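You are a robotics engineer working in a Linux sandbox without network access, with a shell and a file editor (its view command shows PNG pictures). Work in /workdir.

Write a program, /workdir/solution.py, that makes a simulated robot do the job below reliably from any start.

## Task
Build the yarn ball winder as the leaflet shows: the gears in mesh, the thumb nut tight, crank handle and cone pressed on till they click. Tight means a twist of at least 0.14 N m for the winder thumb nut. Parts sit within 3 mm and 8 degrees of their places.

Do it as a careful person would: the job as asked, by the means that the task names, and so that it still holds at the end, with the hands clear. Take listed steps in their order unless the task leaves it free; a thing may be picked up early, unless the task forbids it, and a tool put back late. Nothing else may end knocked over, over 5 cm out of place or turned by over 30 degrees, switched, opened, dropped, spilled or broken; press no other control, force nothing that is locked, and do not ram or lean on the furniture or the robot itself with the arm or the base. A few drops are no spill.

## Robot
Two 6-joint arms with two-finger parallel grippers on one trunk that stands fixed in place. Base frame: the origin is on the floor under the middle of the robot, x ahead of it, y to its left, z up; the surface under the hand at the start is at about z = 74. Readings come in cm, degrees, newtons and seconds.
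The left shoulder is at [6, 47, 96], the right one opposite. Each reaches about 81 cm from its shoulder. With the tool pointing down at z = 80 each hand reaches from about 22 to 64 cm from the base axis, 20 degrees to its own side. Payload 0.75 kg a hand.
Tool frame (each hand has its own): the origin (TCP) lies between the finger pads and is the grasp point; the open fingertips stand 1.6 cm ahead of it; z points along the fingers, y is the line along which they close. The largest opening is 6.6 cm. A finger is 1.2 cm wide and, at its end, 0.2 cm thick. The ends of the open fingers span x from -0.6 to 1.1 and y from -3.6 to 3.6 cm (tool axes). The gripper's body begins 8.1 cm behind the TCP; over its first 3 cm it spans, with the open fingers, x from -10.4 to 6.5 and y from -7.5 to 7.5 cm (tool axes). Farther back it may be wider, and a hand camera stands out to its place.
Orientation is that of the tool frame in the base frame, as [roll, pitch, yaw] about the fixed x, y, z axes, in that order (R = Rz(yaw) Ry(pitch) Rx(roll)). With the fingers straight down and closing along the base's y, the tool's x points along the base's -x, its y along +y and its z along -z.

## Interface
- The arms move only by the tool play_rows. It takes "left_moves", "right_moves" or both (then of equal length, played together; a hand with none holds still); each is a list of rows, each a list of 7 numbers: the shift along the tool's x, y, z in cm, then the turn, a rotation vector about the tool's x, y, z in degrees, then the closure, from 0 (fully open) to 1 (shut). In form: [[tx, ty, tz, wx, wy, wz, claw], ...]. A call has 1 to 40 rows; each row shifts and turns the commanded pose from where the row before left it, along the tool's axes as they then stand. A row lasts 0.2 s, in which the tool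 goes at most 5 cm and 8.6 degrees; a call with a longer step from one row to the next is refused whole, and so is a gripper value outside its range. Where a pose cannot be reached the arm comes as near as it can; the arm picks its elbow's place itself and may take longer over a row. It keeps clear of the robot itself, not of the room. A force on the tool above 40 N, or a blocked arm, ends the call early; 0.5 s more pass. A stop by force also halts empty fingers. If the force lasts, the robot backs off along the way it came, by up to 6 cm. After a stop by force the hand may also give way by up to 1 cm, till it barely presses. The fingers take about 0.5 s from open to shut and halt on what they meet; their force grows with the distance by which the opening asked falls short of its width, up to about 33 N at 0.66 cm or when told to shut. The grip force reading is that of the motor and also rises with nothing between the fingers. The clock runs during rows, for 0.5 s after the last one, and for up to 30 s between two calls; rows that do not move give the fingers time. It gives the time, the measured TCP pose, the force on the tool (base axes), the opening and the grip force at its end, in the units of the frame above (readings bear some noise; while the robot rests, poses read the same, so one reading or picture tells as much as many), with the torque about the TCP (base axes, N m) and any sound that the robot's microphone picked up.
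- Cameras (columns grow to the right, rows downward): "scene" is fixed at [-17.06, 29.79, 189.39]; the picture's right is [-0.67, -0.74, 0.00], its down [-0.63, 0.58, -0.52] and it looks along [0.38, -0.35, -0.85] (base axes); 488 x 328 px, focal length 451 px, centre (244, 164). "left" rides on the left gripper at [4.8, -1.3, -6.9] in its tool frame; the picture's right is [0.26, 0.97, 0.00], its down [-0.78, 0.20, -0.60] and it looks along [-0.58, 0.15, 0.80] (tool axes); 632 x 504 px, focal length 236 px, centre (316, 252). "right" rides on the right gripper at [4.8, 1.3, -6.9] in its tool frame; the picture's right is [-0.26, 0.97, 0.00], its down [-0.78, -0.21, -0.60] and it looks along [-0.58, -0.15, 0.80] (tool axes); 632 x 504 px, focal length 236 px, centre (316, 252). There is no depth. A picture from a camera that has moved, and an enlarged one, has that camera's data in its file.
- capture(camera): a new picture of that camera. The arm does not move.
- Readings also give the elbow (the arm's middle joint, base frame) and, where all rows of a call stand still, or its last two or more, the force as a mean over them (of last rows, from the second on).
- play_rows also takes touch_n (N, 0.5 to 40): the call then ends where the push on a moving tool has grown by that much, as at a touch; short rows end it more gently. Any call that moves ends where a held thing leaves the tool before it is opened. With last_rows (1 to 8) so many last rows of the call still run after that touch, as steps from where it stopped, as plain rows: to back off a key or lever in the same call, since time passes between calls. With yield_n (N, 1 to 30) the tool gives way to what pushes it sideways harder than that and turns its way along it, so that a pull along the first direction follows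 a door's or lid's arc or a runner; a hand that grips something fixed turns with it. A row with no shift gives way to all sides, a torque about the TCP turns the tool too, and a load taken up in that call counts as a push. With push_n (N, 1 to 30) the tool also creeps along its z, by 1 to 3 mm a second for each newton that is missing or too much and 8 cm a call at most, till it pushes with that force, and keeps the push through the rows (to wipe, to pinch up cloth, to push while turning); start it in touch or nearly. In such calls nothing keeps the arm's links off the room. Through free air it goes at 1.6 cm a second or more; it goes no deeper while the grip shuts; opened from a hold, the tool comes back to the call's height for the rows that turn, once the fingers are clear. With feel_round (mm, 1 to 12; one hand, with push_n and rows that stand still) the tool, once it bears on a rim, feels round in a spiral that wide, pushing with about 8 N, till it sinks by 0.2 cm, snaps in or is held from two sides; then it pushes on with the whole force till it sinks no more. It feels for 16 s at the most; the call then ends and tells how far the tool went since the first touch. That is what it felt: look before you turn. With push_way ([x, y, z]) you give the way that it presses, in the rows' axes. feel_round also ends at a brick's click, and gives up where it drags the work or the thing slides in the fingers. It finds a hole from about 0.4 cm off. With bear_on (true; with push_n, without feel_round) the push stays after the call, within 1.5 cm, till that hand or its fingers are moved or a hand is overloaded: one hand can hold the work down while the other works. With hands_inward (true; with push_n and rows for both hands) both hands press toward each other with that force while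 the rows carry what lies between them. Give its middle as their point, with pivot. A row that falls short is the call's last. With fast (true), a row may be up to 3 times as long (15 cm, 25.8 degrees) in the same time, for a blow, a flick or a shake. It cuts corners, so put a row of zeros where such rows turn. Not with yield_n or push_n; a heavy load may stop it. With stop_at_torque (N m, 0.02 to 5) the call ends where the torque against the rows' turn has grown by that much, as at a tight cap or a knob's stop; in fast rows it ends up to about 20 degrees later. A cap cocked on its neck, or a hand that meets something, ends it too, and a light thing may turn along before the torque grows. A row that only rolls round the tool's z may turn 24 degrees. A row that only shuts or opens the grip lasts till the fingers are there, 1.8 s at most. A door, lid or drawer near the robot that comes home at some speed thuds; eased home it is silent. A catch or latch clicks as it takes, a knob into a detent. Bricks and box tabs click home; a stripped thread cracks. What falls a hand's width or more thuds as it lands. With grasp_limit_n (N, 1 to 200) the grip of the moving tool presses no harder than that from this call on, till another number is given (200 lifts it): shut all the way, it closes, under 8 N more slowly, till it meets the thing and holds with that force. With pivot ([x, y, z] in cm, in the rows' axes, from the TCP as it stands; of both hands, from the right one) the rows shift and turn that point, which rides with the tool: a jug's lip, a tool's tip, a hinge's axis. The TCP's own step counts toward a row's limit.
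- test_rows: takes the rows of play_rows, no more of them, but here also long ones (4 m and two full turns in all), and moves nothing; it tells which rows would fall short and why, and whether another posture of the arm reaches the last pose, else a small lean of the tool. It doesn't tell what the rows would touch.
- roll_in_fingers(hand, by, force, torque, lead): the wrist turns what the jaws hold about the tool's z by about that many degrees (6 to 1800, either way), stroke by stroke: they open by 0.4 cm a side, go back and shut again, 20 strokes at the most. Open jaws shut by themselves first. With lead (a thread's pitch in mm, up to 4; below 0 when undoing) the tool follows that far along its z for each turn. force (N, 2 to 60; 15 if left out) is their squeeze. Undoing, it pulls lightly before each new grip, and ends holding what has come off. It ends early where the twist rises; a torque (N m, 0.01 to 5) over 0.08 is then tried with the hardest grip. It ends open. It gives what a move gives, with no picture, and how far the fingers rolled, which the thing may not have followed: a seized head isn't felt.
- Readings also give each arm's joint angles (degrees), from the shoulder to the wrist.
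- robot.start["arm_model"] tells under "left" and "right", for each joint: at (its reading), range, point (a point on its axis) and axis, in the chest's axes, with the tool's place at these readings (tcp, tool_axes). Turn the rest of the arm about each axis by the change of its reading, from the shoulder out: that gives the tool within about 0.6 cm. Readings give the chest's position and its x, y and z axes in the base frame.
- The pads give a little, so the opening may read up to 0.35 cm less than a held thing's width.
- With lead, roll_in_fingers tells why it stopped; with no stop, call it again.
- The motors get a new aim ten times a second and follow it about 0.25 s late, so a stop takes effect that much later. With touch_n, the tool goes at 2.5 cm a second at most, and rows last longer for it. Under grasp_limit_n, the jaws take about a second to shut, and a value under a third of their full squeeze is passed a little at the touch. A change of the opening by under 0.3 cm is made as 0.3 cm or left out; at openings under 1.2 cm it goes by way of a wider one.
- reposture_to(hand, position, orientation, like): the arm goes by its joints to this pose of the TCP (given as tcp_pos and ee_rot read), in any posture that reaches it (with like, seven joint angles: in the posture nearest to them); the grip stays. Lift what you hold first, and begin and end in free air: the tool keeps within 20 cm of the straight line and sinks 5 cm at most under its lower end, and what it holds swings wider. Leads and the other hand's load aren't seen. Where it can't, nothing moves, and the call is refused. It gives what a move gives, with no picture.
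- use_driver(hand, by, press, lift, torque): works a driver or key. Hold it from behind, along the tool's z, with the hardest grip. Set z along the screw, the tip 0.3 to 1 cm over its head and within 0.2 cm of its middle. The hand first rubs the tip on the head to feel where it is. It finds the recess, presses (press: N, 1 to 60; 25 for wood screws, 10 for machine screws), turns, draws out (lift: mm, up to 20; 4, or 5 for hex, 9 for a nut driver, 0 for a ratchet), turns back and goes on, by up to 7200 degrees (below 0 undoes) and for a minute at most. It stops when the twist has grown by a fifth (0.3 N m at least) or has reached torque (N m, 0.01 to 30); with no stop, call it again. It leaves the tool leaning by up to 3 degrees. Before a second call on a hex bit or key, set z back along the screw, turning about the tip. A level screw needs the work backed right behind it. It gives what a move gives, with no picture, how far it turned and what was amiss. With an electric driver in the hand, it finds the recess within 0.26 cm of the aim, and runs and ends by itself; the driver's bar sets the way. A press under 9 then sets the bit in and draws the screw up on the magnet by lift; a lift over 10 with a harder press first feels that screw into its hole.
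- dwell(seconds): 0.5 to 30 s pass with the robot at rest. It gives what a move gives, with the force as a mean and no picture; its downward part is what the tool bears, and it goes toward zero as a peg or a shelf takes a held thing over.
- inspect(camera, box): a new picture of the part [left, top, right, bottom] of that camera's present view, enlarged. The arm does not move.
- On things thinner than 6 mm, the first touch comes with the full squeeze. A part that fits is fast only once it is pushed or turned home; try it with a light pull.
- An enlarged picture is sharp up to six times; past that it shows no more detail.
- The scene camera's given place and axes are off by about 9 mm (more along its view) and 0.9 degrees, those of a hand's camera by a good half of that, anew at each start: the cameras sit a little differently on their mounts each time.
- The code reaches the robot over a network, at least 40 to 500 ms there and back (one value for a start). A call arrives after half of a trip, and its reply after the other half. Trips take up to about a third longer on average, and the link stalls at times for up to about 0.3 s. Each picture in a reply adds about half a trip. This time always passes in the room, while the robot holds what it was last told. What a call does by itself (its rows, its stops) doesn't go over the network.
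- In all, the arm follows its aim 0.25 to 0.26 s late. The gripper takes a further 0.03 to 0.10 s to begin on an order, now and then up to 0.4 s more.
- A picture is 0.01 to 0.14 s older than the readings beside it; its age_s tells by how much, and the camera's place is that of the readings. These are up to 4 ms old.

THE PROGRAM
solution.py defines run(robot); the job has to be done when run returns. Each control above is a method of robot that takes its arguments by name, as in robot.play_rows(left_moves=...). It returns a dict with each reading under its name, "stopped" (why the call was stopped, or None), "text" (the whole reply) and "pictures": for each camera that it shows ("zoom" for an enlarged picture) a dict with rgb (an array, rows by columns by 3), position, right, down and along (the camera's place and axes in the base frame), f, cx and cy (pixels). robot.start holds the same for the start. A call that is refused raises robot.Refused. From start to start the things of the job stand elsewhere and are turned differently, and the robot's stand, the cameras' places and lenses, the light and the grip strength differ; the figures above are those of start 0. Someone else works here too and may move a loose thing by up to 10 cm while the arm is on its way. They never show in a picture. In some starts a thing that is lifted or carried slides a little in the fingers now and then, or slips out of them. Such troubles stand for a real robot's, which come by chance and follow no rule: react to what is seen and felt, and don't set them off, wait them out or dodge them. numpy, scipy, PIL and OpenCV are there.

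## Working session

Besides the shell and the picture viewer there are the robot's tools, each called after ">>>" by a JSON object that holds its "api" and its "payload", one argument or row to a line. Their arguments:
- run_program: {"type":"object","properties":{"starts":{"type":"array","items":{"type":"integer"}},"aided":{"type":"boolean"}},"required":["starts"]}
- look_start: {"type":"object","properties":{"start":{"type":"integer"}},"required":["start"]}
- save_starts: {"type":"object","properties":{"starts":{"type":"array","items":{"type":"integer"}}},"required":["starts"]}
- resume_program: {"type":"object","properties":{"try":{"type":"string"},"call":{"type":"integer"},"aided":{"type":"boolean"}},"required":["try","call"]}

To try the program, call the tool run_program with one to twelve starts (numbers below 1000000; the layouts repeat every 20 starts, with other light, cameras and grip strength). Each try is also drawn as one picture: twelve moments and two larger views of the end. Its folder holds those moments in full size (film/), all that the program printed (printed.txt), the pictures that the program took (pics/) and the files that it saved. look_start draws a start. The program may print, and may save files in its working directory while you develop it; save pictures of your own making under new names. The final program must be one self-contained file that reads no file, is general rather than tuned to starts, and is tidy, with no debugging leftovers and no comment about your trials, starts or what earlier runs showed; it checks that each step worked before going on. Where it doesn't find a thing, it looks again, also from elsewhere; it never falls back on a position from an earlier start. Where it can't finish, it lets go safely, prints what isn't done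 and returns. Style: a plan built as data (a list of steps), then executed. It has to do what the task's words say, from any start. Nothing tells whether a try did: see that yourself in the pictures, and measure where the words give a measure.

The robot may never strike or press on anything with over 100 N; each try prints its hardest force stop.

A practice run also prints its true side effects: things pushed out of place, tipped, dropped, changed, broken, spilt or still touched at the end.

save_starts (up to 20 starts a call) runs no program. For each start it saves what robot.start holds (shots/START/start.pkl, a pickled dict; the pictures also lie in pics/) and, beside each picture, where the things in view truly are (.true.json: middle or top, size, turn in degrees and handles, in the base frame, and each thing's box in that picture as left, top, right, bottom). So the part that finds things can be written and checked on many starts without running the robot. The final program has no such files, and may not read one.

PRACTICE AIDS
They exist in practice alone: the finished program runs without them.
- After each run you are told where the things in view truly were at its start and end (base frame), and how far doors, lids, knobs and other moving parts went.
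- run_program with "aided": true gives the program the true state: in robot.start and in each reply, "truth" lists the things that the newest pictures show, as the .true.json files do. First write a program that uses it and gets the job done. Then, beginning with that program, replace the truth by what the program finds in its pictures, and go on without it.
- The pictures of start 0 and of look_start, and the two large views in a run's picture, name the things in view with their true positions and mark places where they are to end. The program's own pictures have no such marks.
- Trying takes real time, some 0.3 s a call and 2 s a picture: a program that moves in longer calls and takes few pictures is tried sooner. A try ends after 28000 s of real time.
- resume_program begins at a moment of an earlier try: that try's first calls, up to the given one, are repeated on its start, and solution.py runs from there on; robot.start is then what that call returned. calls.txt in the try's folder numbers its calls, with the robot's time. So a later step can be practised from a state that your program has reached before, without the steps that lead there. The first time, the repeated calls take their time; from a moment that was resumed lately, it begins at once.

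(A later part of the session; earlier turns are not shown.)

```bash
cd /workdir && cat m/k_fastening.py m/l_steps.py m/w_plan.py m/e_things.py; cat build.sh; cat m/x_dev.py m/x_main.py 2>/dev/null || cat x_dev.py x_main.py
```

```text
# ---------------------------------------------------------------- fastening

NUT_OPENING = 3.8
NUT_TORQUE = 0.28
ROLL_STIFFNESS = 0.15 / DEG
FINGERTIP = np.array([0.35, 0, 1.6])


def over_nut(arm, nut, roll):
    """The upright tool pose in which the wrist, at this roll, turns about the nut's axis."""
    tool = frame(rot_y(np.pi), nut.pose[:3, 3] + 2.05 * UP)
    return tool @ frame(rot_z(roll - arm.joints_at(tool)[5]))


def clear_stroke(bench, nut):
    """The first and last roll of the longest stroke in which the hand touches nothing."""
    rolls = np.arange(-150, 151, 10) * DEG
    clear = bench.room(np.array([over_nut(bench.arm, nut, roll) for roll in rolls]), hand_points(NUT_OPENING),
                       [nut, *bench.named(LARGE_GEAR.name)]) > 0.3
    stretches = np.split(np.arange(len(rolls)), np.flatnonzero(np.diff(clear)) + 1)
    longest = max(stretches, key=lambda stretch: clear[stretch].sum())
    return rolls[longest[0]], rolls[longest[-1]]


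def holds_torque(arm):
    """Turns on, a little at a time; returns whether the twist rises well above that of a tight nut."""
    for _ in range(14):
        arm.roll(2.5 * DEG, 1.3 * DEG)
        by_lag = (arm.order[5] - arm.joints[5]) * ROLL_STIFFNESS
        by_motor = arm.reply[arm.side + "_ft_torque"][2]
        note("torque", by_lag, by_motor, arm.joints[5] / DEG)
        if min(by_lag, by_motor) > 0.7 * NUT_TORQUE and by_lag + by_motor > 2 * NUT_TORQUE:
            return True
    return False


def screw_down(bench, nut):
    """Runs the nut down its thread stroke by stroke, and tightens it."""
    arm, height, stopped = bench.arm, nut.local[2, 3] - nut.seat.place[2], False
    first, last = clear_stroke(bench, nut)
    for _ in range(int(9 * 2 * np.pi / (last - first + 0.1)) + 3):
        tool = over_nut(arm, nut, first)
        if np.linalg.norm((arm.pose - tool)[:3, 3]) > 1:
            bench.travel(arm, backed(tool, 3))
            arm.grip(NUT_OPENING)
        arm.settle(tool, within=0.1, tries=3, step=0.6)
        arm.grip(0)
        if abs(arm.opening - 2.7) > 0.4:
            raise Setback("the fingers have missed the thumb nut")
        if height > nut.seat.catch - 0.15:
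            arm.glide(shifted(arm.pose, -0.15 * UP))
        tight = (stopped or height < 0.05) and holds_torque(arm)
        stopped = not tight and arm.roll(last - arm.joints[5], 8 * DEG, stop_at_torque=0.1)
        note("stroke", height, tight, stopped, arm.joints[5] / DEG, arm.opening)
        arm.grip(NUT_OPENING)
        if stopped:
            arm.anchor()
        if tight:
            return withdraw(bench)
        arm.roll(first - arm.joints[5], 22 * DEG)
        height = height_over_seat(bench, nut)
    raise Setback("the thumb nut does not come tight")


def top_of(part):
    return apply(part.pose, UP * part.shape.corners[:, 2].max())


def pressing_way(bench, part):
    """The arm that can best press on top of the part, and its pose with the shut fingertips at the origin."""
    hands = np.array([hand_pose((0, 0, 0), heading, tilt) @ frame(place=-FINGERTIP)
                      for heading in range(-180, 180, 15) for tilt in range(-32, 33, 8)])
    stations = [shifted(hands, top_of(part) + by * UP) for by in (-0.3, 3)]
    costs = crowding(bench, stations, hand_points(0), [part]) + lean_cost(hands, 15)
    costs = np.array([costs + stations_cost(arm, stations)[0] for arm in bench.arms])
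    if not np.isfinite(costs.min()):
        raise Setback(f"no hand can press on the {part.name}")
    arm, hand = np.unravel_index(costs.argmin(), costs.shape)
    return bench.arms[arm], hands[hand]


def has_clicked(bench):
    return any(word in arm.heard for arm in bench.arms for word in ("snap", "click"))


def press_home(bench, part):
    """Presses on top of the part with the shut fingertips, harder and harder, till it clicks."""
    arm, hand = pressing_way(bench, part)
    bench.travel(arm, shifted(hand, top_of(part) + 3 * UP))
    height_over_seat(bench, part)
    bench.travel(arm, shifted(hand, top_of(part) + 3 * UP))
    arm.grip(0)
    arm.settle(shifted(hand, top_of(part) + 0.5 * UP), FINGERTIP, within=0.1, tries=3)
    arm.glide(shifted(hand, top_of(part) - 0.2 * UP), step=0.2)
    for force in (8, 12, 15, 18, 21, 24, 27, 30, 30):
        arm.push(force)
        off = apply(arm.pose, FINGERTIP) - top_of(part)
        note("push", force, off, arm.heard, arm.reply["stopped"])
        if has_clicked(bench) or arm.reply["stopped"] or off[2] < -1.2:
            break
    arm.anchor()
    arm.glide(shifted(hand, top_of(part) + 5 * UP), step=0.6)
    arm.grip(4)
    if not has_clicked(bench):
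        raise Setback(f"the {part.name} has not clicked")


# ---------------------------------------------------------------- the steps

def make_room(bench):
    """Moves aside the parts that lie on the base, or that the growing winder would touch or shut in."""
    for _ in range(10):
        if bench.lost:
            seek_missing(bench)
        move = clearing_move(bench, [step.arguments for step in PLAN if step.arguments])
        if move is None:
            return
        perform(bench, move)


def confirm(bench, part):
    """Counts the part as fitted if it is seen to be all the way down."""
    if height_over_seat(bench, part) > 0.3:
        raise Setback(f"the {part.name} stands too high")
    put_on_seat(bench, part, 0)
    part.fitted = True


def slide_on(bench, kind, seat):
    part = put_on(bench, kind, seat)
    put_on_seat(bench, part, 0)
    part.fitted = True


def screw_on(bench, kind, seat):
    nut = put_on(bench, kind, seat)
    screw_down(bench, nut)
    confirm(bench, nut)


def press_on(bench, kind, seat):
    part = put_on(bench, kind, seat)
    if not has_clicked(bench):
        press_home(bench, part)
    confirm(bench, part)


def clear_hands(bench):
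    """Puts down whatever is still held, and takes both hands away."""
    arm, part = bench.arm, bench.arm.held
    if part:
        move = move_aside(bench, part)
        if move:
            set_down(bench, move)
        else:
            drop = TABLE - apply(part.pose, part.shape.corners)[:, 2].min()
            arm.glide(shifted(arm.pose, drop * UP), step=0.3)
            let_go(arm, arm.opening + 1)
            withdraw(bench)
    bench.travel(arm, PARKING[arm.side])


# ---------------------------------------------------------------- the plan

Step = namedtuple("Step", "title action arguments", defaults=((),))

PLAN = [
    Step("find the base and the parts", survey),
    Step("make room around the base", make_room),
    Step("spacer on the plain axle", slide_on, (SPACER, Seat(BASE, (*PLAIN_AXLE, DECK), 4.17, any_turn))),
    Step("spacer on the threaded axle", slide_on, (SPACER, Seat(BASE, (*THREADED_AXLE, DECK), 5.1, any_turn))),
    Step("large gear on the threaded axle", slide_on,
         (LARGE_GEAR, Seat(BASE, (*THREADED_AXLE, DECK + 1), 4.1, pin_outwards))),
    Step("small gear on the plain axle, in mesh", slide_on,
         (SMALL_GEAR, Seat(BASE, (*PLAIN_AXLE, DECK + 1), 3.17, in_mesh))),
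    Step("thumb nut screwed on tight", screw_on,
         (NUT, Seat(BASE, (*THREADED_AXLE, DECK + 3.87), 1.23, any_turn, catch=0.83, lean=6))),
    Step("crank handle pressed on to the large gear's pin", press_on,
         (CRANK, Seat(LARGE_GEAR, (*CRANK_PIN, 1.2), 2.2, any_turn, catch=0.12))),
    Step("cone pressed on to the small gear", press_on,
         (CONE, Seat(SMALL_GEAR, (0, 0, 2.15), 1.85, any_turn, catch=0.2))),
    Step("yarn guide in its slot", slide_on, (GUIDE, Seat(BASE, (*MORTISE, DECK), 1.6, either_way))),
]
LAST_STEP = Step("hands clear", clear_hands)
TRIES = 10


def carry_out(bench, step, after_setback=False):
    """Does the step, trying again after each setback; returns whether it got done."""
    for _ in range(TRIES):
        try:
            if after_setback:
                recover(bench)
            step.action(bench, *step.arguments)
            return True
        except (Setback, bench.robot.Refused, np.linalg.LinAlgError) as setback:
            print(f"{step.title}: {setback}")
            note("SETBACK", str(setback)[:150])
            after_setback = True
    return False


def run(robot):
    bench = Bench(robot)
    left = list(PLAN)
    while left and carry_out(bench, left[0]):
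        left.pop(0)
    if not carry_out(bench, LAST_STEP, after_setback=bool(left)):
        left.append(LAST_STEP)
    print("Not done: " + "; ".join(step.title for step in left) if left else "The winder is built.")

# ---------------------------------------------------------------- the things of the job

# colour: ranges of log(red / green), log(green / blue) and log(green), each relative to the table.
# size: radius of the patch of colour that gives it away. rests: how it may lie on a flat top, the likeliest first.
# spins: the turns about its own axis that are worth trying. twins: how many such turns look much alike.
# grips: where the fingers may take it.
Kind = namedtuple("Kind", "name shape colour size rests spins twins grips", defaults=([0], 1, ()))

# height: where on the axis. width: the thing's width there. floor: the fingertips stay above this
# height of the upright thing. sides: from how many sides it can be taken. leans: of the fingers to its axis.
# skews: of the fingers to a lying rod. spare: the further opening that this needs.
# depth: how far the fingertips reach past the axis at most. cost: how much the grip is to be avoided.
Grip = namedtuple("Grip", "height width floor sides leans skews spare depth cost", defaults=((0,), 0, 1.6, 0))

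BROWN = ((0.28, 1.0), (0.03, 0.8), (-3, 0.0))
TAN = ((0.1, 0.55), (0.25, 1.1), (-1, 1))
BRASS = ((-0.12, 0.6), (0.22, 3), (-1.2, 2))
RED = ((0.75, 3), (-0.4, 0.55), (-3, 0.3))
BLACK = ((-0.25, 0.25), (-0.3, 0.3), (-4, -0.25))
CREAM = ((-0.1, 0.12), (-0.02, 0.35), (0.15, 2))
GREEN = ((-0.4, -0.07), (-0.08, 0.28), (-1.6, 0.1))

UPRIGHT = [frame()]
STEEP = (0, 8, 16, 24, 32, 40, 46, 52)
ANY_LEAN = STEEP + (58, 66, 74, 82, 90, 98, 106, 114, 122, 130, 138)
FROM_BELOW = tuple(180 - lean for lean in STEEP)


def lying(tilt, height, roll=0):
    return frame(rot_y(tilt * DEG) @ rot_z(roll * DEG), (0, 0, height))


GUIDE_IN_HOLDER = frame(place=(-3, 0, 1.8))
BASE = Kind("base", base_shape(), BROWN, 7, UPRIGHT, around(90)[:45], 2)
LEAFLET = Kind("leaflet", leaflet_shape(), CREAM, 12, UPRIGHT, np.arange(-115, -64, 3) * DEG)
FULL_HOLDER = Kind("holder", holder_shape().add(guide_shape(), GUIDE_IN_HOLDER), GREEN, 3.2, UPRIGHT, around(60))
HOLDER = Kind("holder", holder_shape(), GREEN, 3.2, UPRIGHT, around(60))
SPACER = Kind("spacer", spacer_shape(), BRASS, 1.1, [frame(), lying(90, 1.1)], grips=[Grip(1.0, 2.2, 0, 24, ANY_LEAN)])
NUT = Kind("thumb nut", nut_shape(), BLACK, 1.4, [frame(), lying(90, 1.42), lying(180, 1.3)], around(96)[:4],
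           grips=[Grip(1.2, 2.8, 0.1, 24, ANY_LEAN), Grip(0.36, 2.8, -9, 24, FROM_BELOW, cost=1)])
SMALL_GEAR = Kind("small gear", small_gear_shape(), RED, 2.8, UPRIGHT, around(70)[:5],
                  grips=[Grip(2.15, 3.2, 1.0, 28, STEEP)])
LARGE_GEAR = Kind("large gear", large_gear_shape(), TAN, 6.3, UPRIGHT, around(128)[:4], 32,
                  grips=[Grip(2.4, 3.0, 1.05, 32, STEEP)])
CRANK = Kind("crank handle", crank_shape(), BROWN, 1.4, [lying(87.3, 0.79), frame()],
             grips=[Grip(3.75, 1.92, 0, 48, ANY_LEAN), Grip(1.3, 1.58, 0, 24, ANY_LEAN, depth=0.6, cost=3),
                    Grip(2.45, 4.9, -9, 2, ANY_LEAN, skews=(90,), cost=4),
                    Grip(3.3, 1.8, 0, 2, ANY_LEAN, skews=(-48, -36, -24, 24, 36, 48), spare=2.2, cost=8)])
CONE = Kind("cone", cone_shape(), CREAM, 3.2, [lying(102, 3.42), frame()], grips=[Grip(6.2, 3.42, 0, 36, ANY_LEAN)])
GUIDE = Kind("yarn guide", guide_shape(), TAN, 1.8,
             [lying(90, 0.8 + 0.2 * (n % 2), 90 * n) for n in range(4)] + [lying(0, 1.6)], around(12)[:6],
             grips=[Grip(3.4, 1.9, 0, 4, ANY_LEAN), Grip(4.8, 1.9, 0, 4, ANY_LEAN, cost=0.5),
                    Grip(6.3, 1.9, 0, 4, ANY_LEAN, cost=1), Grip(6.3, 1.9, 0, 4, ANY_LEAN, depth=0.5, cost=2)])
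TOOTHED = (NUT, SMALL_GEAR, LARGE_GEAR)


class Thing:
    """A thing and where it is: on its own, or carried by an arm or by another thing.

    seat is set once a part has been brought to its place on the winder, fitted once it is home there.
    halts counts how often it has been set down, misses how often it has failed to go in since then.
    """

    def __init__(self, kind, pose):
        self.kind, self.shape, self.name = kind, kind.shape, kind.name
        self.seat, self.fitted, self.halts, self.misses = None, False, 0, 0
        self.put(pose)

    def put(self, pose, carrier=None):
        self.carrier = carrier
        self.local = pose if carrier is None else invert(carrier.pose) @ pose

    @property
    def pose(self):
        return self.local if self.carrier is None else self.carrier.pose @ self.local

    @property
    def middle(self):
        return apply(self.pose, self.shape.middle)


def resting(kind, rest, place, heading=0.0):
    """The pose in which the thing rests with its middle over place."""
    pose = frame(rot_z(heading)) @ rest
    return shifted(pose, place - apply(pose, kind.shape.middle) * [1, 1, 0])


def attitudes(kind, rest):
    """The poses in this rest that are worth trying."""
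    return [frame(rot_z(heading)) @ rest for heading in (kind.spins if abs(rest[2, 2]) > 0.99 else around(48))]


def slants(kind):
    """Poses at a slant that are worth trying, as when the thing has fallen against another."""
    step, most = (6, 43) if kind is LARGE_GEAR else (12, 61) if kind is SMALL_GEAR else (15, 166)
    poses = [frame(rot_z(heading) @ rot_y(tilt * DEG) @ rot_z(spin - heading * (kind in TOOTHED)))
             for tilt in range(step, most, step) for heading in around(int(360 / step * np.sin(tilt * DEG)) + 1)
             for spin in (kind.spins if kind is not NUT else [0])]
    return [shifted(pose, -apply(pose, kind.shape.corners)[:, 2].min() * UP) for pose in poses]


def levelled(kind, pose):
    """The same pose of a smooth round thing, but rolled so that its y axis is level. A spacer has no wrong end."""
    if kind is SPACER and pose[2, 2] < 0:
        pose = pose @ frame(rot_x(np.pi), UP)
    if kind not in (SPACER, CRANK, CONE) or tilt_of(pose) < 45 * DEG:
        return pose
    return frame(rot_z(np.arctan2(pose[1, 2], pose[0, 2])) @ rot_y(tilt_of(pose)), pose[:3, 3])


def rest_near(kind, pose, height=None):
    """The pose of resting, at that height if one is given, that is very near this pose; or None."""
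    middle = apply(pose, kind.shape.middle)
    for rest in kind.rests:
        spin = 0 if kind is GUIDE else np.arctan2(pose[2, 1], pose[2, 0]) - np.arctan2(rest[2, 1], rest[2, 0])
        up = pose[:3, :3] @ rot_z(spin) @ rest[2, :3]
        rise = 0 if height is None else height + apply(rest, kind.shape.middle)[2] - middle[2]
        if up[2] > np.cos(8 * DEG) and abs(rise) < 0.7:
            return twist(np.r_[rise * UP, np.cross(up, UP)], middle) @ pose
    return None


def settled(kind, pose):
    """The measured pose, put to rest on the table or on the base if it is very near that."""
    rests = [rest_near(kind, levelled(kind, pose), height) for height in (TABLE, TABLE + DECK)]
    return next((rest for rest in rests if rest is not None), levelled(kind, pose))
#!/bin/bash
# usage: build.sh [extra files...]  -> solution.py
cd /workdir && cat m/[a-w]_*.py "$@" > solution.py && python -m py_compile solution.py


# ================= development only
import pickle, time, traceback, base64, zlib
LOG = []
SEATS = [step.arguments for step in PLAN if step.arguments]
np.set_printoptions(precision=2, suppress=True, linewidth=200)
_View_init = View.__init__
TRUTH = {}
def _view_init(self, arm, picture):
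    _View_init(self, arm, picture)
    if not getattr(arm.robot, 'is_dev', False): return
    self.number = len(LOG)
    rgb = np.asarray(picture['rgb']).clip(0, 255).astype(np.uint8)
    LOG.append(dict(side=arm.side, joints=arm.joints, opening=arm.opening, errors=arm.errors, f=picture['f'], cx=picture['cx'], cy=picture['cy'], call=arm.robot.calls,
                    rgb=cv2.imencode('.jpg', rgb, [1, 95, cv2.IMWRITE_JPEG_SAMPLING_FACTOR, cv2.IMWRITE_JPEG_SAMPLING_FACTOR_444])[1],
                    state=state_of(BENCH[0]) if BENCH else None, truth=arm.robot.truth))
View.__init__ = _view_init
BENCH = []
KINDS = {k: v for k, v in globals().items() if isinstance(v, Kind)}
def state_of(bench):
    ids = {id(t): i for i, t in enumerate(bench.things)}; ids.update({id(a): a.side for a in bench.arms}); ids[id(None)] = None
    return dict(things=[dict(kind=[k for k, v in KINDS.items() if v is t.kind][0], local=t.local, pose=t.pose, fitted=t.fitted, seat=[i for i, (k, s) in enumerate(SEATS) if s is t.seat], carrier=ids.get(id(t.carrier))) for t in bench.things], home=bench.home, edge=bench.edge, floor=bench.floor, arm=bench.arms.index(bench.arm),
                arms=[dict({k: getattr(a, k) for k in ('errors', 'falling', 'claw', 'order', 'given_mount', 'shoulder', 'joints', 'opening')}, lag=a.lag.copy(), held=ids.get(id(a.held))) for a in bench.arms])
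def restore(bench, st, offline=False):
    bench.things = [Thing(KINDS[t['kind']], t['local']) for t in st['things']]
    arms = {a.side: a for a in bench.arms}
    for th, t in zip(bench.things, st['things']):
        th.fitted = t['fitted']; th.seat = SEATS[t['seat'][0]][1] if t.get('seat') else None; c = t['carrier']
        th.carrier = None if c is None else arms[c] if isinstance(c, str) else bench.things[c]
    bench.arm = bench.arms[st.get('arm', 0)]; bench.home = st['home']; bench.floor = st['floor']; bench.edge = st.get('edge') or (st['home'][0, 3] - 22.5 if st['home'] is not None else None); bench.base = (bench.named('base') or [None])[0]
    for a, d in zip(bench.arms, st['arms']):
        for k, v in d.items():
            if offline or k not in ('joints', 'opening'): setattr(a, k, v)
        a.held = None if d['held'] is None else bench.things[d['held']]
class DevRobot:
    is_dev = True
    def __init__(self, robot, calls=0):
        self.r = robot; self.start = robot.start; self.Refused = robot.Refused; self.calls = calls; self.truth = robot.start.get('truth'); self.trace = []
    def __getattr__(self, name):
        f = getattr(self.r, name)
        def call(**kw):
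            self.calls += 1
            r = f(**kw)
            if r.get('truth'): self.truth = [t for t in r['truth'] if 'size' in t]
            if name not in ('inspect', 'capture'): self.trace.append((self.calls, name, kw, {k: v for k, v in r.items() if k not in ('pictures', 'truth')}))
            return r
        return call
STATES = {}
def mark(bench, name):
    STATES[name] = (bench.robot.calls, state_of(bench))
def dump(bench):
    pickle.dump(dict(views=LOG, states=STATES, trace=bench.robot.trace, lens={s: {k: (v if k != 'rgb' else np.shape(v)) for k, v in bench.robot.start['pictures'][s].items()} for s in ('left', 'right')}), open('log.pkl', 'wb')); open('notes.txt', 'w').write('\n'.join(NOTES))
def note(tag, *a):
    out = []
    for x in a:
        if isinstance(x, Thing): th = x; out.append(x.name)
        elif isinstance(x, Fit):
            d = difference(x.pose, th.pose, th.middle); out.append(f"s{x.score:.2f} n{x.count} d{d[:3]} {np.round(d[3:]/DEG,1)}")
        elif isinstance(x, float): out.append(f"{x:.2f}")
        else: out.append(str(np.round(x, 2)) if isinstance(x, (np.ndarray, list)) else str(x))
    b = BENCH[0] if BENCH else None
    if VERBOSE[0]: print(f"c{b.robot.calls if b else 0} v{len(LOG)-1} {tag}", *out)
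    NOTES.append(f"c{b.robot.calls if b else 0} v{len(LOG)-1} {tag} " + ' '.join(out))
VERBOSE = [True]; NOTES = []
def begin(robot):
    """A bench, restored from the embedded state if there is one."""
    st = globals().get('RESUME')
    if st is None:
        bench = Bench(DevRobot(robot)); BENCH.append(bench); return bench
    st = pickle.loads(zlib.decompress(base64.b64decode(st)))
    dev = DevRobot(robot, st['calls']); dev.start = dict(robot.start, pictures={s: dict(p, rgb=np.zeros(p['rgb'], np.uint8)) for s, p in st['lens'].items()})
    if 'left_tcp_pos' not in dev.start: dev.start = dict(robot.dwell(seconds=0.5), pictures=dev.start['pictures']); dev.calls += 1
    bench = Bench(dev); BENCH.append(bench); restore(bench, st['state']); return bench

def run(robot):
    bench = begin(robot); VERBOSE[0] = False
    first = globals().get('FIRST', 0); t0 = time.time(); left = list(PLAN[first:globals().get('UNTIL', 99)])
    import io, contextlib
    out = io.StringIO()
    try:
        with contextlib.redirect_stdout(out):
            while left:
                mark(bench, f"s{PLAN.index(left[0])}"); note("STEP", left[0].title)
                if not carry_out(bench, left[0], after_setback=bool(globals().get('SETBACK')) and left[0] is PLAN[first]): break
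                left.pop(0)
            mark(bench, 'end')
            carry_out(bench, LAST_STEP, after_setback=bool(left))
    except Exception:
        traceback.print_exc(file=__import__('sys').stdout, limit=-3)
    print(out.getvalue()[:400], 'LEFT', len(left), 'calls', bench.robot.calls, 'views', len(LOG), 'cpu', round(time.process_time()), 'MB', __import__('resource').getrusage(0).ru_maxrss // 1024)
    dump(bench)
```

```bash
cd /workdir && cat m/d_vision.py m/f_finding.py
```

```text
# ---------------------------------------------------------------- measuring in pictures

GAMMA = 2.2
Fit = namedtuple("Fit", "pose weight score count")


def camera_of(picture):
    axes = np.array([picture["right"], picture["down"], picture["along"]], float).T
    return frame(Rotation.from_matrix(axes).as_matrix(), picture["position"])


def sample(image, pixels):
    pixels = pixels.astype(np.float32) - 0.5
    return cv2.remap(image, pixels[..., 0], pixels[..., 1], cv2.INTER_LINEAR, borderMode=cv2.BORDER_REPLICATE)


class View:
    """A picture from a hand camera. Its pose follows the arm's calibration as that improves."""

    def __init__(self, arm, picture):
        self.arm, self.joints = arm, arm.joints
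        self.rgb = np.asarray(picture["rgb"])
        self.focal, self.centre = picture["f"], np.array([picture["cx"], picture["cy"]])
        self.fingers = finger_solids(arm.opening)
        self.light = cv2.GaussianBlur((self.rgb.astype(np.float32) + 4) ** GAMMA, (0, 0), 0.8)
        self.soft = cv2.GaussianBlur(np.sqrt(self.rgb.astype(np.float32) + 4), (0, 0), 0.8)
        self.grains = {}
        self.update()

    def update(self):
        self.tool = self.arm.tool_at(self.joints, self.arm.errors)
        self.camera = self.tool @ self.arm.mount(self.arm.errors)
        self.eye = self.camera[:3, 3]

    def pixels(self, points):
        local = apply(invert(self.camera), points)
        return local[..., :2] / np.maximum(local[..., 2:], 1e-3) * self.focal + self.centre

    def ray(self, pixel):
        return self.camera[:3, :3] @ np.r_[(pixel - self.centre) / self.focal, 1]

    def scale(self, point):
        """Pixels to the cm at that point."""
        return self.focal / max((point - self.eye) @ self.camera[:3, 2], 1)

    def shows(self, points, screens=(), past_fingers=True):
        """Which points lie in the picture and are hidden neither by the fingers nor by the screens."""
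        pixels = self.pixels(points)
        shown = ((pixels > 3) & (pixels < np.array(self.rgb.shape[1::-1]) - 3)).all(1)
        solids = [(thing.shape, thing.pose, 0.03) for thing in screens]
        for shape, pose, margin in solids + [(self.fingers, self.tool, 0.1)] * past_fingers:
            back = invert(pose)
            shown[shown] = ~shape.hides(apply(back, points[shown]), apply(back, self.eye), margin)
        return shown

    def edges(self, shape, pose, screens=()):
        """The shape's visible edge points: where they are, their pixels and their normals in the picture."""
        eye = apply(invert(pose), self.eye)
        points, tangents = shape.outline(eye)
        open_ = ~shape.hides(points, eye)
        points, tangents = apply(pose, points[open_]), tangents[open_] @ pose[:3, :3].T
        shown = self.shows(points, screens, past_fingers=bool(shape.faces))
        points, pixels = points[shown], self.pixels(points[shown])
        along = self.pixels(points + 1e-3 * tangents[shown]) - pixels
        return points, pixels, unit(along[:, ::-1] * [-1, 1])

    def nearest_edges(self, pixels, normals, sigma):
        """For each pixel, the offset along its normal to the likeliest edge, and that edge's strength."""
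        steps = np.arange(-int(2.5 * sigma) - 3, int(2.5 * sigma) + 4)
        lines = pixels[:, None] + steps[None, :, None] * normals[:, None]
        profile = sum(sample(self.light, lines + k * normals[:, None, ::-1] * [1, -1]) for k in (-1.5, 0, 1.5)) / 3
        slope = np.linalg.norm(profile[:, 2:] - profile[:, :-2], axis=2)
        contrast = np.linalg.norm(profile[:, 3:-1] ** (0.5 / GAMMA) - profile[:, 1:-3] ** (0.5 / GAMMA), axis=2)
        a, b, c = slope[:, :-2], slope[:, 1:-1], slope[:, 2:]
        offset = steps[2:-2] + np.clip(0.5 * (a - c) / np.minimum(a - 2 * b + c, -1e-6), -0.5, 0.5)
        strength = contrast ** 2 / (contrast ** 2 + 0.64) * ((b >= a) & (b > c))
        best = np.arange(len(pixels)), (strength * np.exp(-0.5 * (offset / sigma) ** 2)).argmax(1)
        return offset[best], strength[best]

    def grain(self, shrink=1, faint=0.3):
        """The direction of the edge at each pixel as a doubled angle, fading out where edges are faint."""
        if (shrink, faint) not in self.grains:
            image = cv2.resize(self.soft, None, fx=1 / shrink, fy=1 / shrink, interpolation=cv2.INTER_AREA)
            gx, gy = cv2.Sobel(image, -1, 1, 0) / 8, cv2.Sobel(image, -1, 0, 1) / 8
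            xx, yy, xy = [product.sum(2) for product in (gx * gx, gy * gy, gx * gy)]
            grain = np.dstack([xx - yy, 2 * xy]) / (xx + yy + faint ** 2)[..., None]
            self.grains[shrink, faint] = cv2.GaussianBlur(grain, (0, 0), 0.6)
        return self.grains[shrink, faint]


def doubled(normals):
    return np.c_[normals[:, 0] ** 2 - normals[:, 1] ** 2, 2 * normals[:, 0] * normals[:, 1]].astype(np.float32)


def search(view, shape, poses, reach, screens=(), level=True, faint=0.3):
    """Slides each pose across the picture by up to reach; returns the best places, best first.

    With level, the poses keep their height; without, their distance from the camera.
    """
    found = []
    scale = view.scale(apply(poses[len(poses) // 2], shape.middle))
    shrink = int(np.clip(max(scale * min(shape.radius, 3) / 22, scale * reach / 45), 1, 6))
    span = int(min(reach * scale / shrink, 70)) + 1
    grain = np.pad(view.grain(shrink, faint), ((span, span), (span, span), (0, 0)))
    for pose in poses:
        points, pixels, normals = view.edges(shape, pose, screens)
        if len(pixels) < 12:
            continue
        keep = np.random.default_rng(0).permutation(len(pixels))[:140]
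        total = sum(grain[y:y + 2 * span + 1, x:x + 2 * span + 1] @ direction for (x, y), direction in
                    zip(np.minimum(pixels[keep] // shrink, np.array(grain.shape[1::-1]) - 2 * span - 1).astype(int),
                        doubled(normals[keep])))
        row, column = np.unravel_index(total.argmax(), total.shape)
        middle = points.mean(0)
        ray = view.ray(view.pixels(middle) + (np.array([column, row]) - span) * shrink)
        axis = UP if level and unit(ray)[2] < -0.3 else view.camera[:3, 2]
        place = view.eye + ray * ((middle - view.eye) @ axis) / (ray @ axis)
        found.append((total.max() / (len(keep) + 10), shifted(pose, place - middle)))
    return [pose for _, pose in sorted(found, key=lambda item: -item[0])]


def fit(views, shape, start, weight, screens=(), prior=None, slack=0.2):
    """Moves the shape until its edges lie on those in the views.

    weight tells how firmly the pose is tied to prior, slack how far off (cm) start may be.
    The result has the weight that the pictures alone give, and how well the edges agree (up to 1).
    """
    pose, prior = start, start if prior is None else prior
    evidence = np.zeros((6, 6))
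    for share in (1, 0.7, 0.5, 0.3, 0.2, 0, 0):
        centre = apply(pose, shape.middle)
        terms = []
        for view in views:
            points, pixels, normals = view.edges(shape, pose, screens)
            if len(points) < 6:
                continue
            sigma = np.clip(share * slack * view.scale(centre), 1.1, 14)
            offset, strength = view.nearest_edges(pixels, normals, sigma)
            local = apply(invert(view.camera), points)
            across = np.c_[normals, -(normals * local[:, :2]).sum(1) / local[:, 2]] * view.focal / local[:, 2:]
            across = across @ view.camera[:3, :3].T
            terms.append(np.c_[across, np.cross(points - centre, across), offset] / (0.5 * sigma))
            terms[-1] = np.c_[terms[-1], strength * min(1, 80 / len(points))]
        if not terms:
            return Fit(pose, evidence, 0.0, 0)
        terms = np.concatenate(terms)
        slopes, offset, strength = terms[:, :6], terms[:, 6], terms[:, 7]
        step, pull = np.zeros(6), weight @ difference(prior, pose, centre)
        for _ in range(4):
            trust = strength / (1 + 0.7 * (offset - slopes @ step) ** 2) ** 2
            evidence = slopes.T * trust @ slopes
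            step = np.linalg.solve(evidence + weight, slopes.T * trust @ offset + pull)
        pose = twist(step, centre) @ pose
    agreement = np.concatenate([agreement_in(view, shape, pose, screens) for view in views])
    return Fit(pose, evidence, agreement.sum() / (len(agreement) + 5), len(agreement))


def agreement_in(view, shape, pose, screens, faint=0.3):
    _, pixels, normals = view.edges(shape, pose, screens)
    return (sample(view.grain(1, faint), pixels[None])[0] * doubled(normals)).sum(1) if len(pixels) else np.zeros(0)


# ---------------------------------------------------------------- finding things

GRID_STEP, OFF_TABLE = 0.25, 1000.0
GRID = np.stack(np.meshgrid(np.arange(15, 90, GRID_STEP), np.arange(-61, 30, GRID_STEP), indexing="ij"), -1)
FLAT_TOPS = {BASE.name: DECK, HOLDER.name: 1.8, LARGE_GEAR.name: 1.0}
Find = namedtuple("Find", "pose merit")


def grid_at(height, every=1):
    cells = GRID[::every, ::every]
    return np.dstack([cells, np.full(cells.shape[:2], height)])


def colours_at(view, points):
    """The colour at these points, in the terms of Kind.colour."""
    if not hasattr(view, "table_colour"):
        table = grid_at(TABLE, 6)[8:32].reshape(-1, 3)
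        table = table[view.shows(table)]
        seen = sample(view.soft, view.pixels(table)[None])[0] if len(table) > 20 else view.soft.reshape(-1, 3)[::97]
        logs = 2 * np.log(seen)
        greyness = np.linalg.norm(np.diff(logs, axis=1), axis=1) + 0.3 * abs(logs[:, 1] - np.median(logs[:, 1]))
        view.table_colour = np.median(logs[greyness <= np.quantile(greyness, 0.6)], axis=0)
    logs = 2 * np.log(sample(view.soft, view.pixels(points))) - view.table_colour
    return np.stack([logs[..., 0] - logs[..., 1], logs[..., 1] - logs[..., 2], logs[..., 1]], -1)


def likeness(view, kind, points):
    """From 0 to 1, how well the colour at these points suits the kind."""
    colours, (low, high) = colours_at(view, points), np.array(kind.colour).T
    return np.clip(np.minimum(colours - low, high - colours) / [0.08, 0.1, 0.25] + 0.5, 0, 1).prod(-1)


def ground(edge, things=()):
    """The grid, at the height of the table or of the flat top of one of the things; out of sight short of the edge."""
    points = grid_at(TABLE).reshape(-1, 3)
    points[points[:, 0] < edge, 2] = OFF_TABLE
    for thing in things:
        if thing.name in FLAT_TOPS and tilt_of(thing.pose) < 5 * DEG:
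            top = thing.pose[2, 3] + FLAT_TOPS[thing.name]
            over = thing.shape.distance(apply(invert(thing.pose), points * [1, 1, 0] + (top - 0.3) * UP)) < 0
            points[over, 2] = np.maximum(points[over, 2], top)
    return points.reshape(*GRID.shape[:2], 3)


def table_edge(views, screens, inside):
    """Where the table begins: the last x short of inside at which the colour changes all along y."""
    cells, steps = grid_at(TABLE)[:, 40:-40:4], []
    for view in views:
        colours = colours_at(view, cells)
        shown = view.shows(cells.reshape(-1, 3), screens).reshape(cells.shape[:2])
        steps.append(np.where(shown[6:] & shown[:-6], np.linalg.norm(colours[6:] - colours[:-6], axis=2), -1))
    rows = zip(cells[3:-3, 0, 0], np.concatenate(steps, axis=1))
    return max((x for x, row in rows if x < inside and (row >= 0).sum() > 30 and np.median(row[row >= 0]) > 0.14),
               default=cells[0, 0, 0])


def patches(view, kind, screens, count, floor):
    """The points of the floor grid where the view has the best patches of the kind's colour and size."""
    cells = floor + UP * min(apply(kind.rests[0], kind.shape.middle)[2], 2)
    shown = view.shows(cells[::2, ::2].reshape(-1, 3), screens).reshape(cells[::2, ::2].shape[:2]).astype(np.float32)
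    shown = cv2.erode(cv2.resize(shown, GRID.shape[1::-1]), np.ones((3, 3)))
    like = (likeness(view, kind, cells) * shown).astype(np.float32)
    sigma = kind.size / GRID_STEP
    merit = cv2.GaussianBlur(like, (0, 0), 0.55 * sigma) - 1.2 * cv2.GaussianBlur(like, (0, 0), 1.5 * sigma)
    places = []
    merit[floor[..., 2] == OFF_TABLE] = 0
    while len(places) < count and merit.max() > 0.04:
        places.append(floor[np.unravel_index(merit.argmax(), merit.shape)])
        merit[np.linalg.norm(GRID - places[-1][:2], axis=2) < 1.3 * kind.size + 0.5] = 0
    return places


def colour_share(view, kind, pose, screens):
    """How much of the thing, if it were there, has its colour."""
    corners = kind.shape.corners
    inner = apply(pose, np.r_[0.75 * corners + 0.25 * kind.shape.middle, 0.55 * corners + 0.45 * kind.shape.middle])
    inner = inner[view.shows(inner, screens)]
    return likeness(view, kind, inner[None]).mean() if len(inner) else 0.0


def rest_weight(kind, pose, height=0.12):
    """How firmly lying on a flat top fixes a pose. A rod may well be propped up on something."""
    if rest_near(kind, pose) is None or (kind in (CRANK, GUIDE) and tilt_of(pose) > 45 * DEG):
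        return spread((3, 3, 0.5), 10)
    return spread((3, 3, height), (2.5, 2.5, 15) if kind is GUIDE else (0.7, 0.7, 15))


def surfaced(view, kind, pose):
    """The pose, drawn towards the camera as far as it takes to get the thing out of the table."""
    sight = view.eye - apply(pose, kind.shape.middle)
    return shifted(pose, sight / sight[2] * max(TABLE - 0.3 - apply(pose, kind.shape.corners)[:, 2].min(), 0))


def best_twin(views, kind, pose, screens, loyalty=0):
    """Of the turns that look alike, the one that the views support best; with loyalty, the nearer count more."""
    twins, steps = [pose @ frame(rot_z(angle)) for angle in around(kind.twins)], np.arange(kind.twins)
    support = [sum((agreement_in(view, kind.shape, twin, screens) - 0.35).sum() for view in views) for twin in twins]
    return twins[np.argmax(support - loyalty * np.minimum(steps, kind.twins - steps).clip(0, 3))]


def matches(view, kind, families, place, reach, screens):
    """For each family of poses, the best way in which one of them fits the view near place."""
    for family in families:
        poses = search(view, kind.shape, [resting(kind, pose, place) for pose in family], reach, screens)
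        fits = [fit([view], kind.shape, pose, rest_weight(kind, pose), screens, slack=0.35)
                for pose in poses[:1 if len(family) < 6 else 3]]
        yield from sorted(fits, key=lambda found: -found.score)[:1]


def merit_of(views, kind, pose, screens):
    """How well edges and colour agree with this pose in all the views that show the place."""
    total = weights = 0.0
    middle = apply(pose, kind.shape.middle)
    for view in views:
        sketch = apply(pose, kind.shape.corners)
        share = view.shows(sketch, screens).mean()
        if share > 0.4:
            found = fit([view], kind.shape, pose, spread((0.3, 0.3, 0.1), (0.5, 0.5, 2)), screens, slack=0.3)
            weight = share ** 2 * min(view.scale(middle) / 12, 1.5)
            total += weight * (found.score + 0.3 * colour_share(view, kind, found.pose, screens))
            weights += weight
    return total / (weights + 0.15)


def detect(views, kind, families, screens, floor, extra_places=(), count=3):
    """Everything in the views that may be of this kind, in a pose of one of the families; the likeliest first."""
    finds = []
    for view in views:
        places = [(place, 0.6 * kind.size + 0.8) for place in patches(view, kind, screens, count, floor)]
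        places += [(place, 5) for place in extra_places if view.shows(place[None] + UP, screens)[0]]
        finds += [(found.score * min(found.count / 60, 1), surfaced(view, kind, found.pose)) for place, reach in places
                  for found in matches(view, kind, families, place, reach, screens) if found.score > 0.22]
    ranked = []
    for _, pose in sorted(finds, key=lambda item: -item[0])[:14]:
        same = [np.linalg.norm(apply(pose, kind.shape.middle) - apply(other.pose, kind.shape.middle)) < 0.5
                and pose[:3, 2] @ other.pose[:3, 2] > 0.98 and (kind.twins > 1 or pose[:3, 0] @ other.pose[:3, 0] > 0.98)
                for other in ranked]
        if not any(same):
            pose = best_twin(views, kind, pose, screens)
            ranked.append(Find(pose, merit_of(views, kind, pose, screens)))
    ranked.sort(key=lambda find: -find.merit)
    return sorted([propped(views, kind, find, screens) for find in ranked[:3]] + ranked[3:], key=lambda find: -find.merit)


def propped(views, kind, find, screens):
    """The find at the slant and height that all the views give together, unless it rests and that fits as well."""
    showing = [view for view in views if view.shows(apply(find.pose, kind.shape.corners), screens).mean() > 0.4]
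    if len(showing) < 2 or not kind.grips:
        return find
    pose = find.pose
    for slack in (0.7, 0.3):
        pose = fit(showing, kind.shape, pose, spread(1, 15), screens, slack=slack).pose
    pose = surfaced(showing[0], kind, pose)
    merit = merit_of(views, kind, pose, screens)
    margin = -0.02 if rest_near(kind, find.pose) is None else 0.06
    return Find(pose, merit) if merit > find.merit + margin else find


# ---------------------------------------------------------------- calibration

# The pose of a landmark in the camera's frame, with its weight. Without one, that of the hand's own fingertips.
Sighting = namedtuple("Sighting", "arm joints seen weight mark")

USUAL_ERRORS = np.r_[np.full(6, 1.5), 0.01, 0.15, 0.3, 1, 1, 0.01] * DEG
USUAL_ERRORS = np.r_[USUAL_ERRORS, np.full(3, 0.4), np.full(3, 0.4 * DEG)]


def sighting(view, shape, found, mark=None):
    """A sighting whose weight allows for what the arm's model leaves out."""
    lever = np.eye(6)
    lever[:3, 3:] = np.cross(apply(found.pose, shape.middle) - view.tool[:3, 3], np.eye(3))
    doubt = np.linalg.inv(spread(0.06, 0.12) if mark else spread(0.02, 0.25))
    weight = np.linalg.inv(np.linalg.inv(found.weight + spread(30, 90)) + lever @ doubt @ lever.T)
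    return Sighting(view.arm, view.joints, invert(view.camera) @ found.pose, weight, mark)


def calibrate(arms, marks, sightings):
    """Finds the arms' errors, and the landmarks' poses on the table, that explain all the sightings best."""
    def misfit(seen, errors, step):
        tool, mark = seen.arm.tool_at(seen.joints, errors), seen.mark
        pose = twist(step, mark.pose[:3, 3]) @ mark.pose if mark else tool
        centre = apply(pose, mark.shape.middle) if mark else pose[:3, 3]
        return difference(tool @ seen.arm.mount(errors) @ seen.seen, pose, centre)

    first_mark = 18 * len(arms)
    firmness = np.r_[np.tile(USUAL_ERRORS, len(arms)), np.tile([50, 50, 0.05, 1e-4, 1e-4, 1], len(marks))] ** -2.0
    for _ in range(3):
        level = [difference(frame(rot_z(heading_of(mark.pose)), np.r_[mark.pose[:2, 3], TABLE]), mark.pose,
                            mark.pose[:3, 3]) for mark in marks]
        normal, pull = np.diag(firmness), firmness * np.concatenate([-arm.errors for arm in arms] + level)
        for seen in sightings:
            columns = np.r_[18 * arms.index(seen.arm) + np.arange(18),
                            first_mark + 6 * marks.index(seen.mark or marks[0]) + np.arange(6)]
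            miss = misfit(seen, seen.arm.errors, np.zeros(6))
            slopes = np.array([misfit(seen, seen.arm.errors + d[:18], d[18:]) - miss for d in np.eye(24) * 1e-5]) / 1e-5
            weight = seen.weight / (1 + miss @ seen.weight @ miss / 40)
            normal[np.ix_(columns, columns)] += slopes @ weight @ slopes.T
            pull[columns] -= slopes @ weight @ miss
        steps = np.linalg.solve(normal, pull)
        for arm, step in zip(arms, steps[:first_mark].reshape(-1, 18)):
            arm.errors = arm.errors + step
        for mark, step in zip(marks, steps[first_mark:].reshape(-1, 6)):
            mark.put(twist(step, mark.pose[:3, 3]) @ mark.pose)


def sight_fingers(views):
    """Measures the open fingertips in the mean of several like views, where only they stay sharp."""
    view = views[0]
    mean = View(view.arm, {"rgb": np.mean([other.rgb for other in views], axis=0), "f": view.focal,
                           "cx": view.centre[0], "cy": view.centre[1]})
    shape = finger_edges(view.arm.opening)
    nearer = [shifted(mean.tool, mean.camera[:3, 2] * step) for step in np.arange(-1.8, 1.9, 0.2)]
    start = search(mean, shape, nearer, 1.5, level=False, faint=1.2)[0]
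    found = fit([mean], shape, start, spread(1, 0.5), slack=0.1)
    return sighting(mean, shape, found)


def sight_mark(view, mark, reach):
    """Measures a landmark in a view in which it may be off by up to reach; None if too little of it shows."""
    start = mark.pose
    if reach > 0.5:
        turned = [twist(np.r_[0, 0, 0, 0, 0, a * DEG * reach / 5], mark.middle) @ start for a in range(-8, 9, 2)]
        start = next(iter(search(view, mark.shape, turned, reach, level=False)), start)
    found = fit([view], mark.shape, start, spread(reach, reach), slack=0.15 + 0.12 * reach)
    well_seen = found.score > 0.4 and found.count > len(mark.shape.points) / 3
    return sighting(view, mark.shape, found, mark) if well_seen else None


def find_base(views):
    """The base's pose from the view that shows it best, before any calibration; or None."""
    fits = []
    for view in views:
        for place in patches(view, BASE, (), 2, grid_at(TABLE)):
            poses = [resting(BASE, frame(), place, heading) for heading in BASE.spins]
            for pose in search(view, BASE.shape, poses, 6)[:1]:
                along = [pose @ frame(rot_z(twin), (x, 0, 0)) for twin in around(2) for x in range(-9, 10, 3)]
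                for start in search(view, BASE.shape, along, 3)[:4]:
                    found = fit([view], BASE.shape, start, spread(3, 3), slack=1.2)
                    fits.append(fit([view], BASE.shape, found.pose, spread(3, 3), slack=0.5))
    fits = [found for found in fits if found.score > 0.45 and found.count > 150]
    return max(fits, key=lambda found: found.score * found.count).pose if fits else None


def find_leaflet(view):
    """The leaflet's pose from a view towards the back of the table, or None."""
    poses = [resting(LEAFLET, frame(), (x, y, TABLE), heading)
             for x in (60, 70, 80, 90) for y in range(-32, 13, 4) for heading in LEAFLET.spins]
    fits = [fit([view], LEAFLET.shape, pose, rest_weight(LEAFLET, pose), slack=1)
            for pose in search(view, LEAFLET.shape, poses, 5.5)[:12]]
    best = max(fits, key=lambda found: found.score * found.count, default=None)
    return best.pose if best and best.score > 0.5 else None
```

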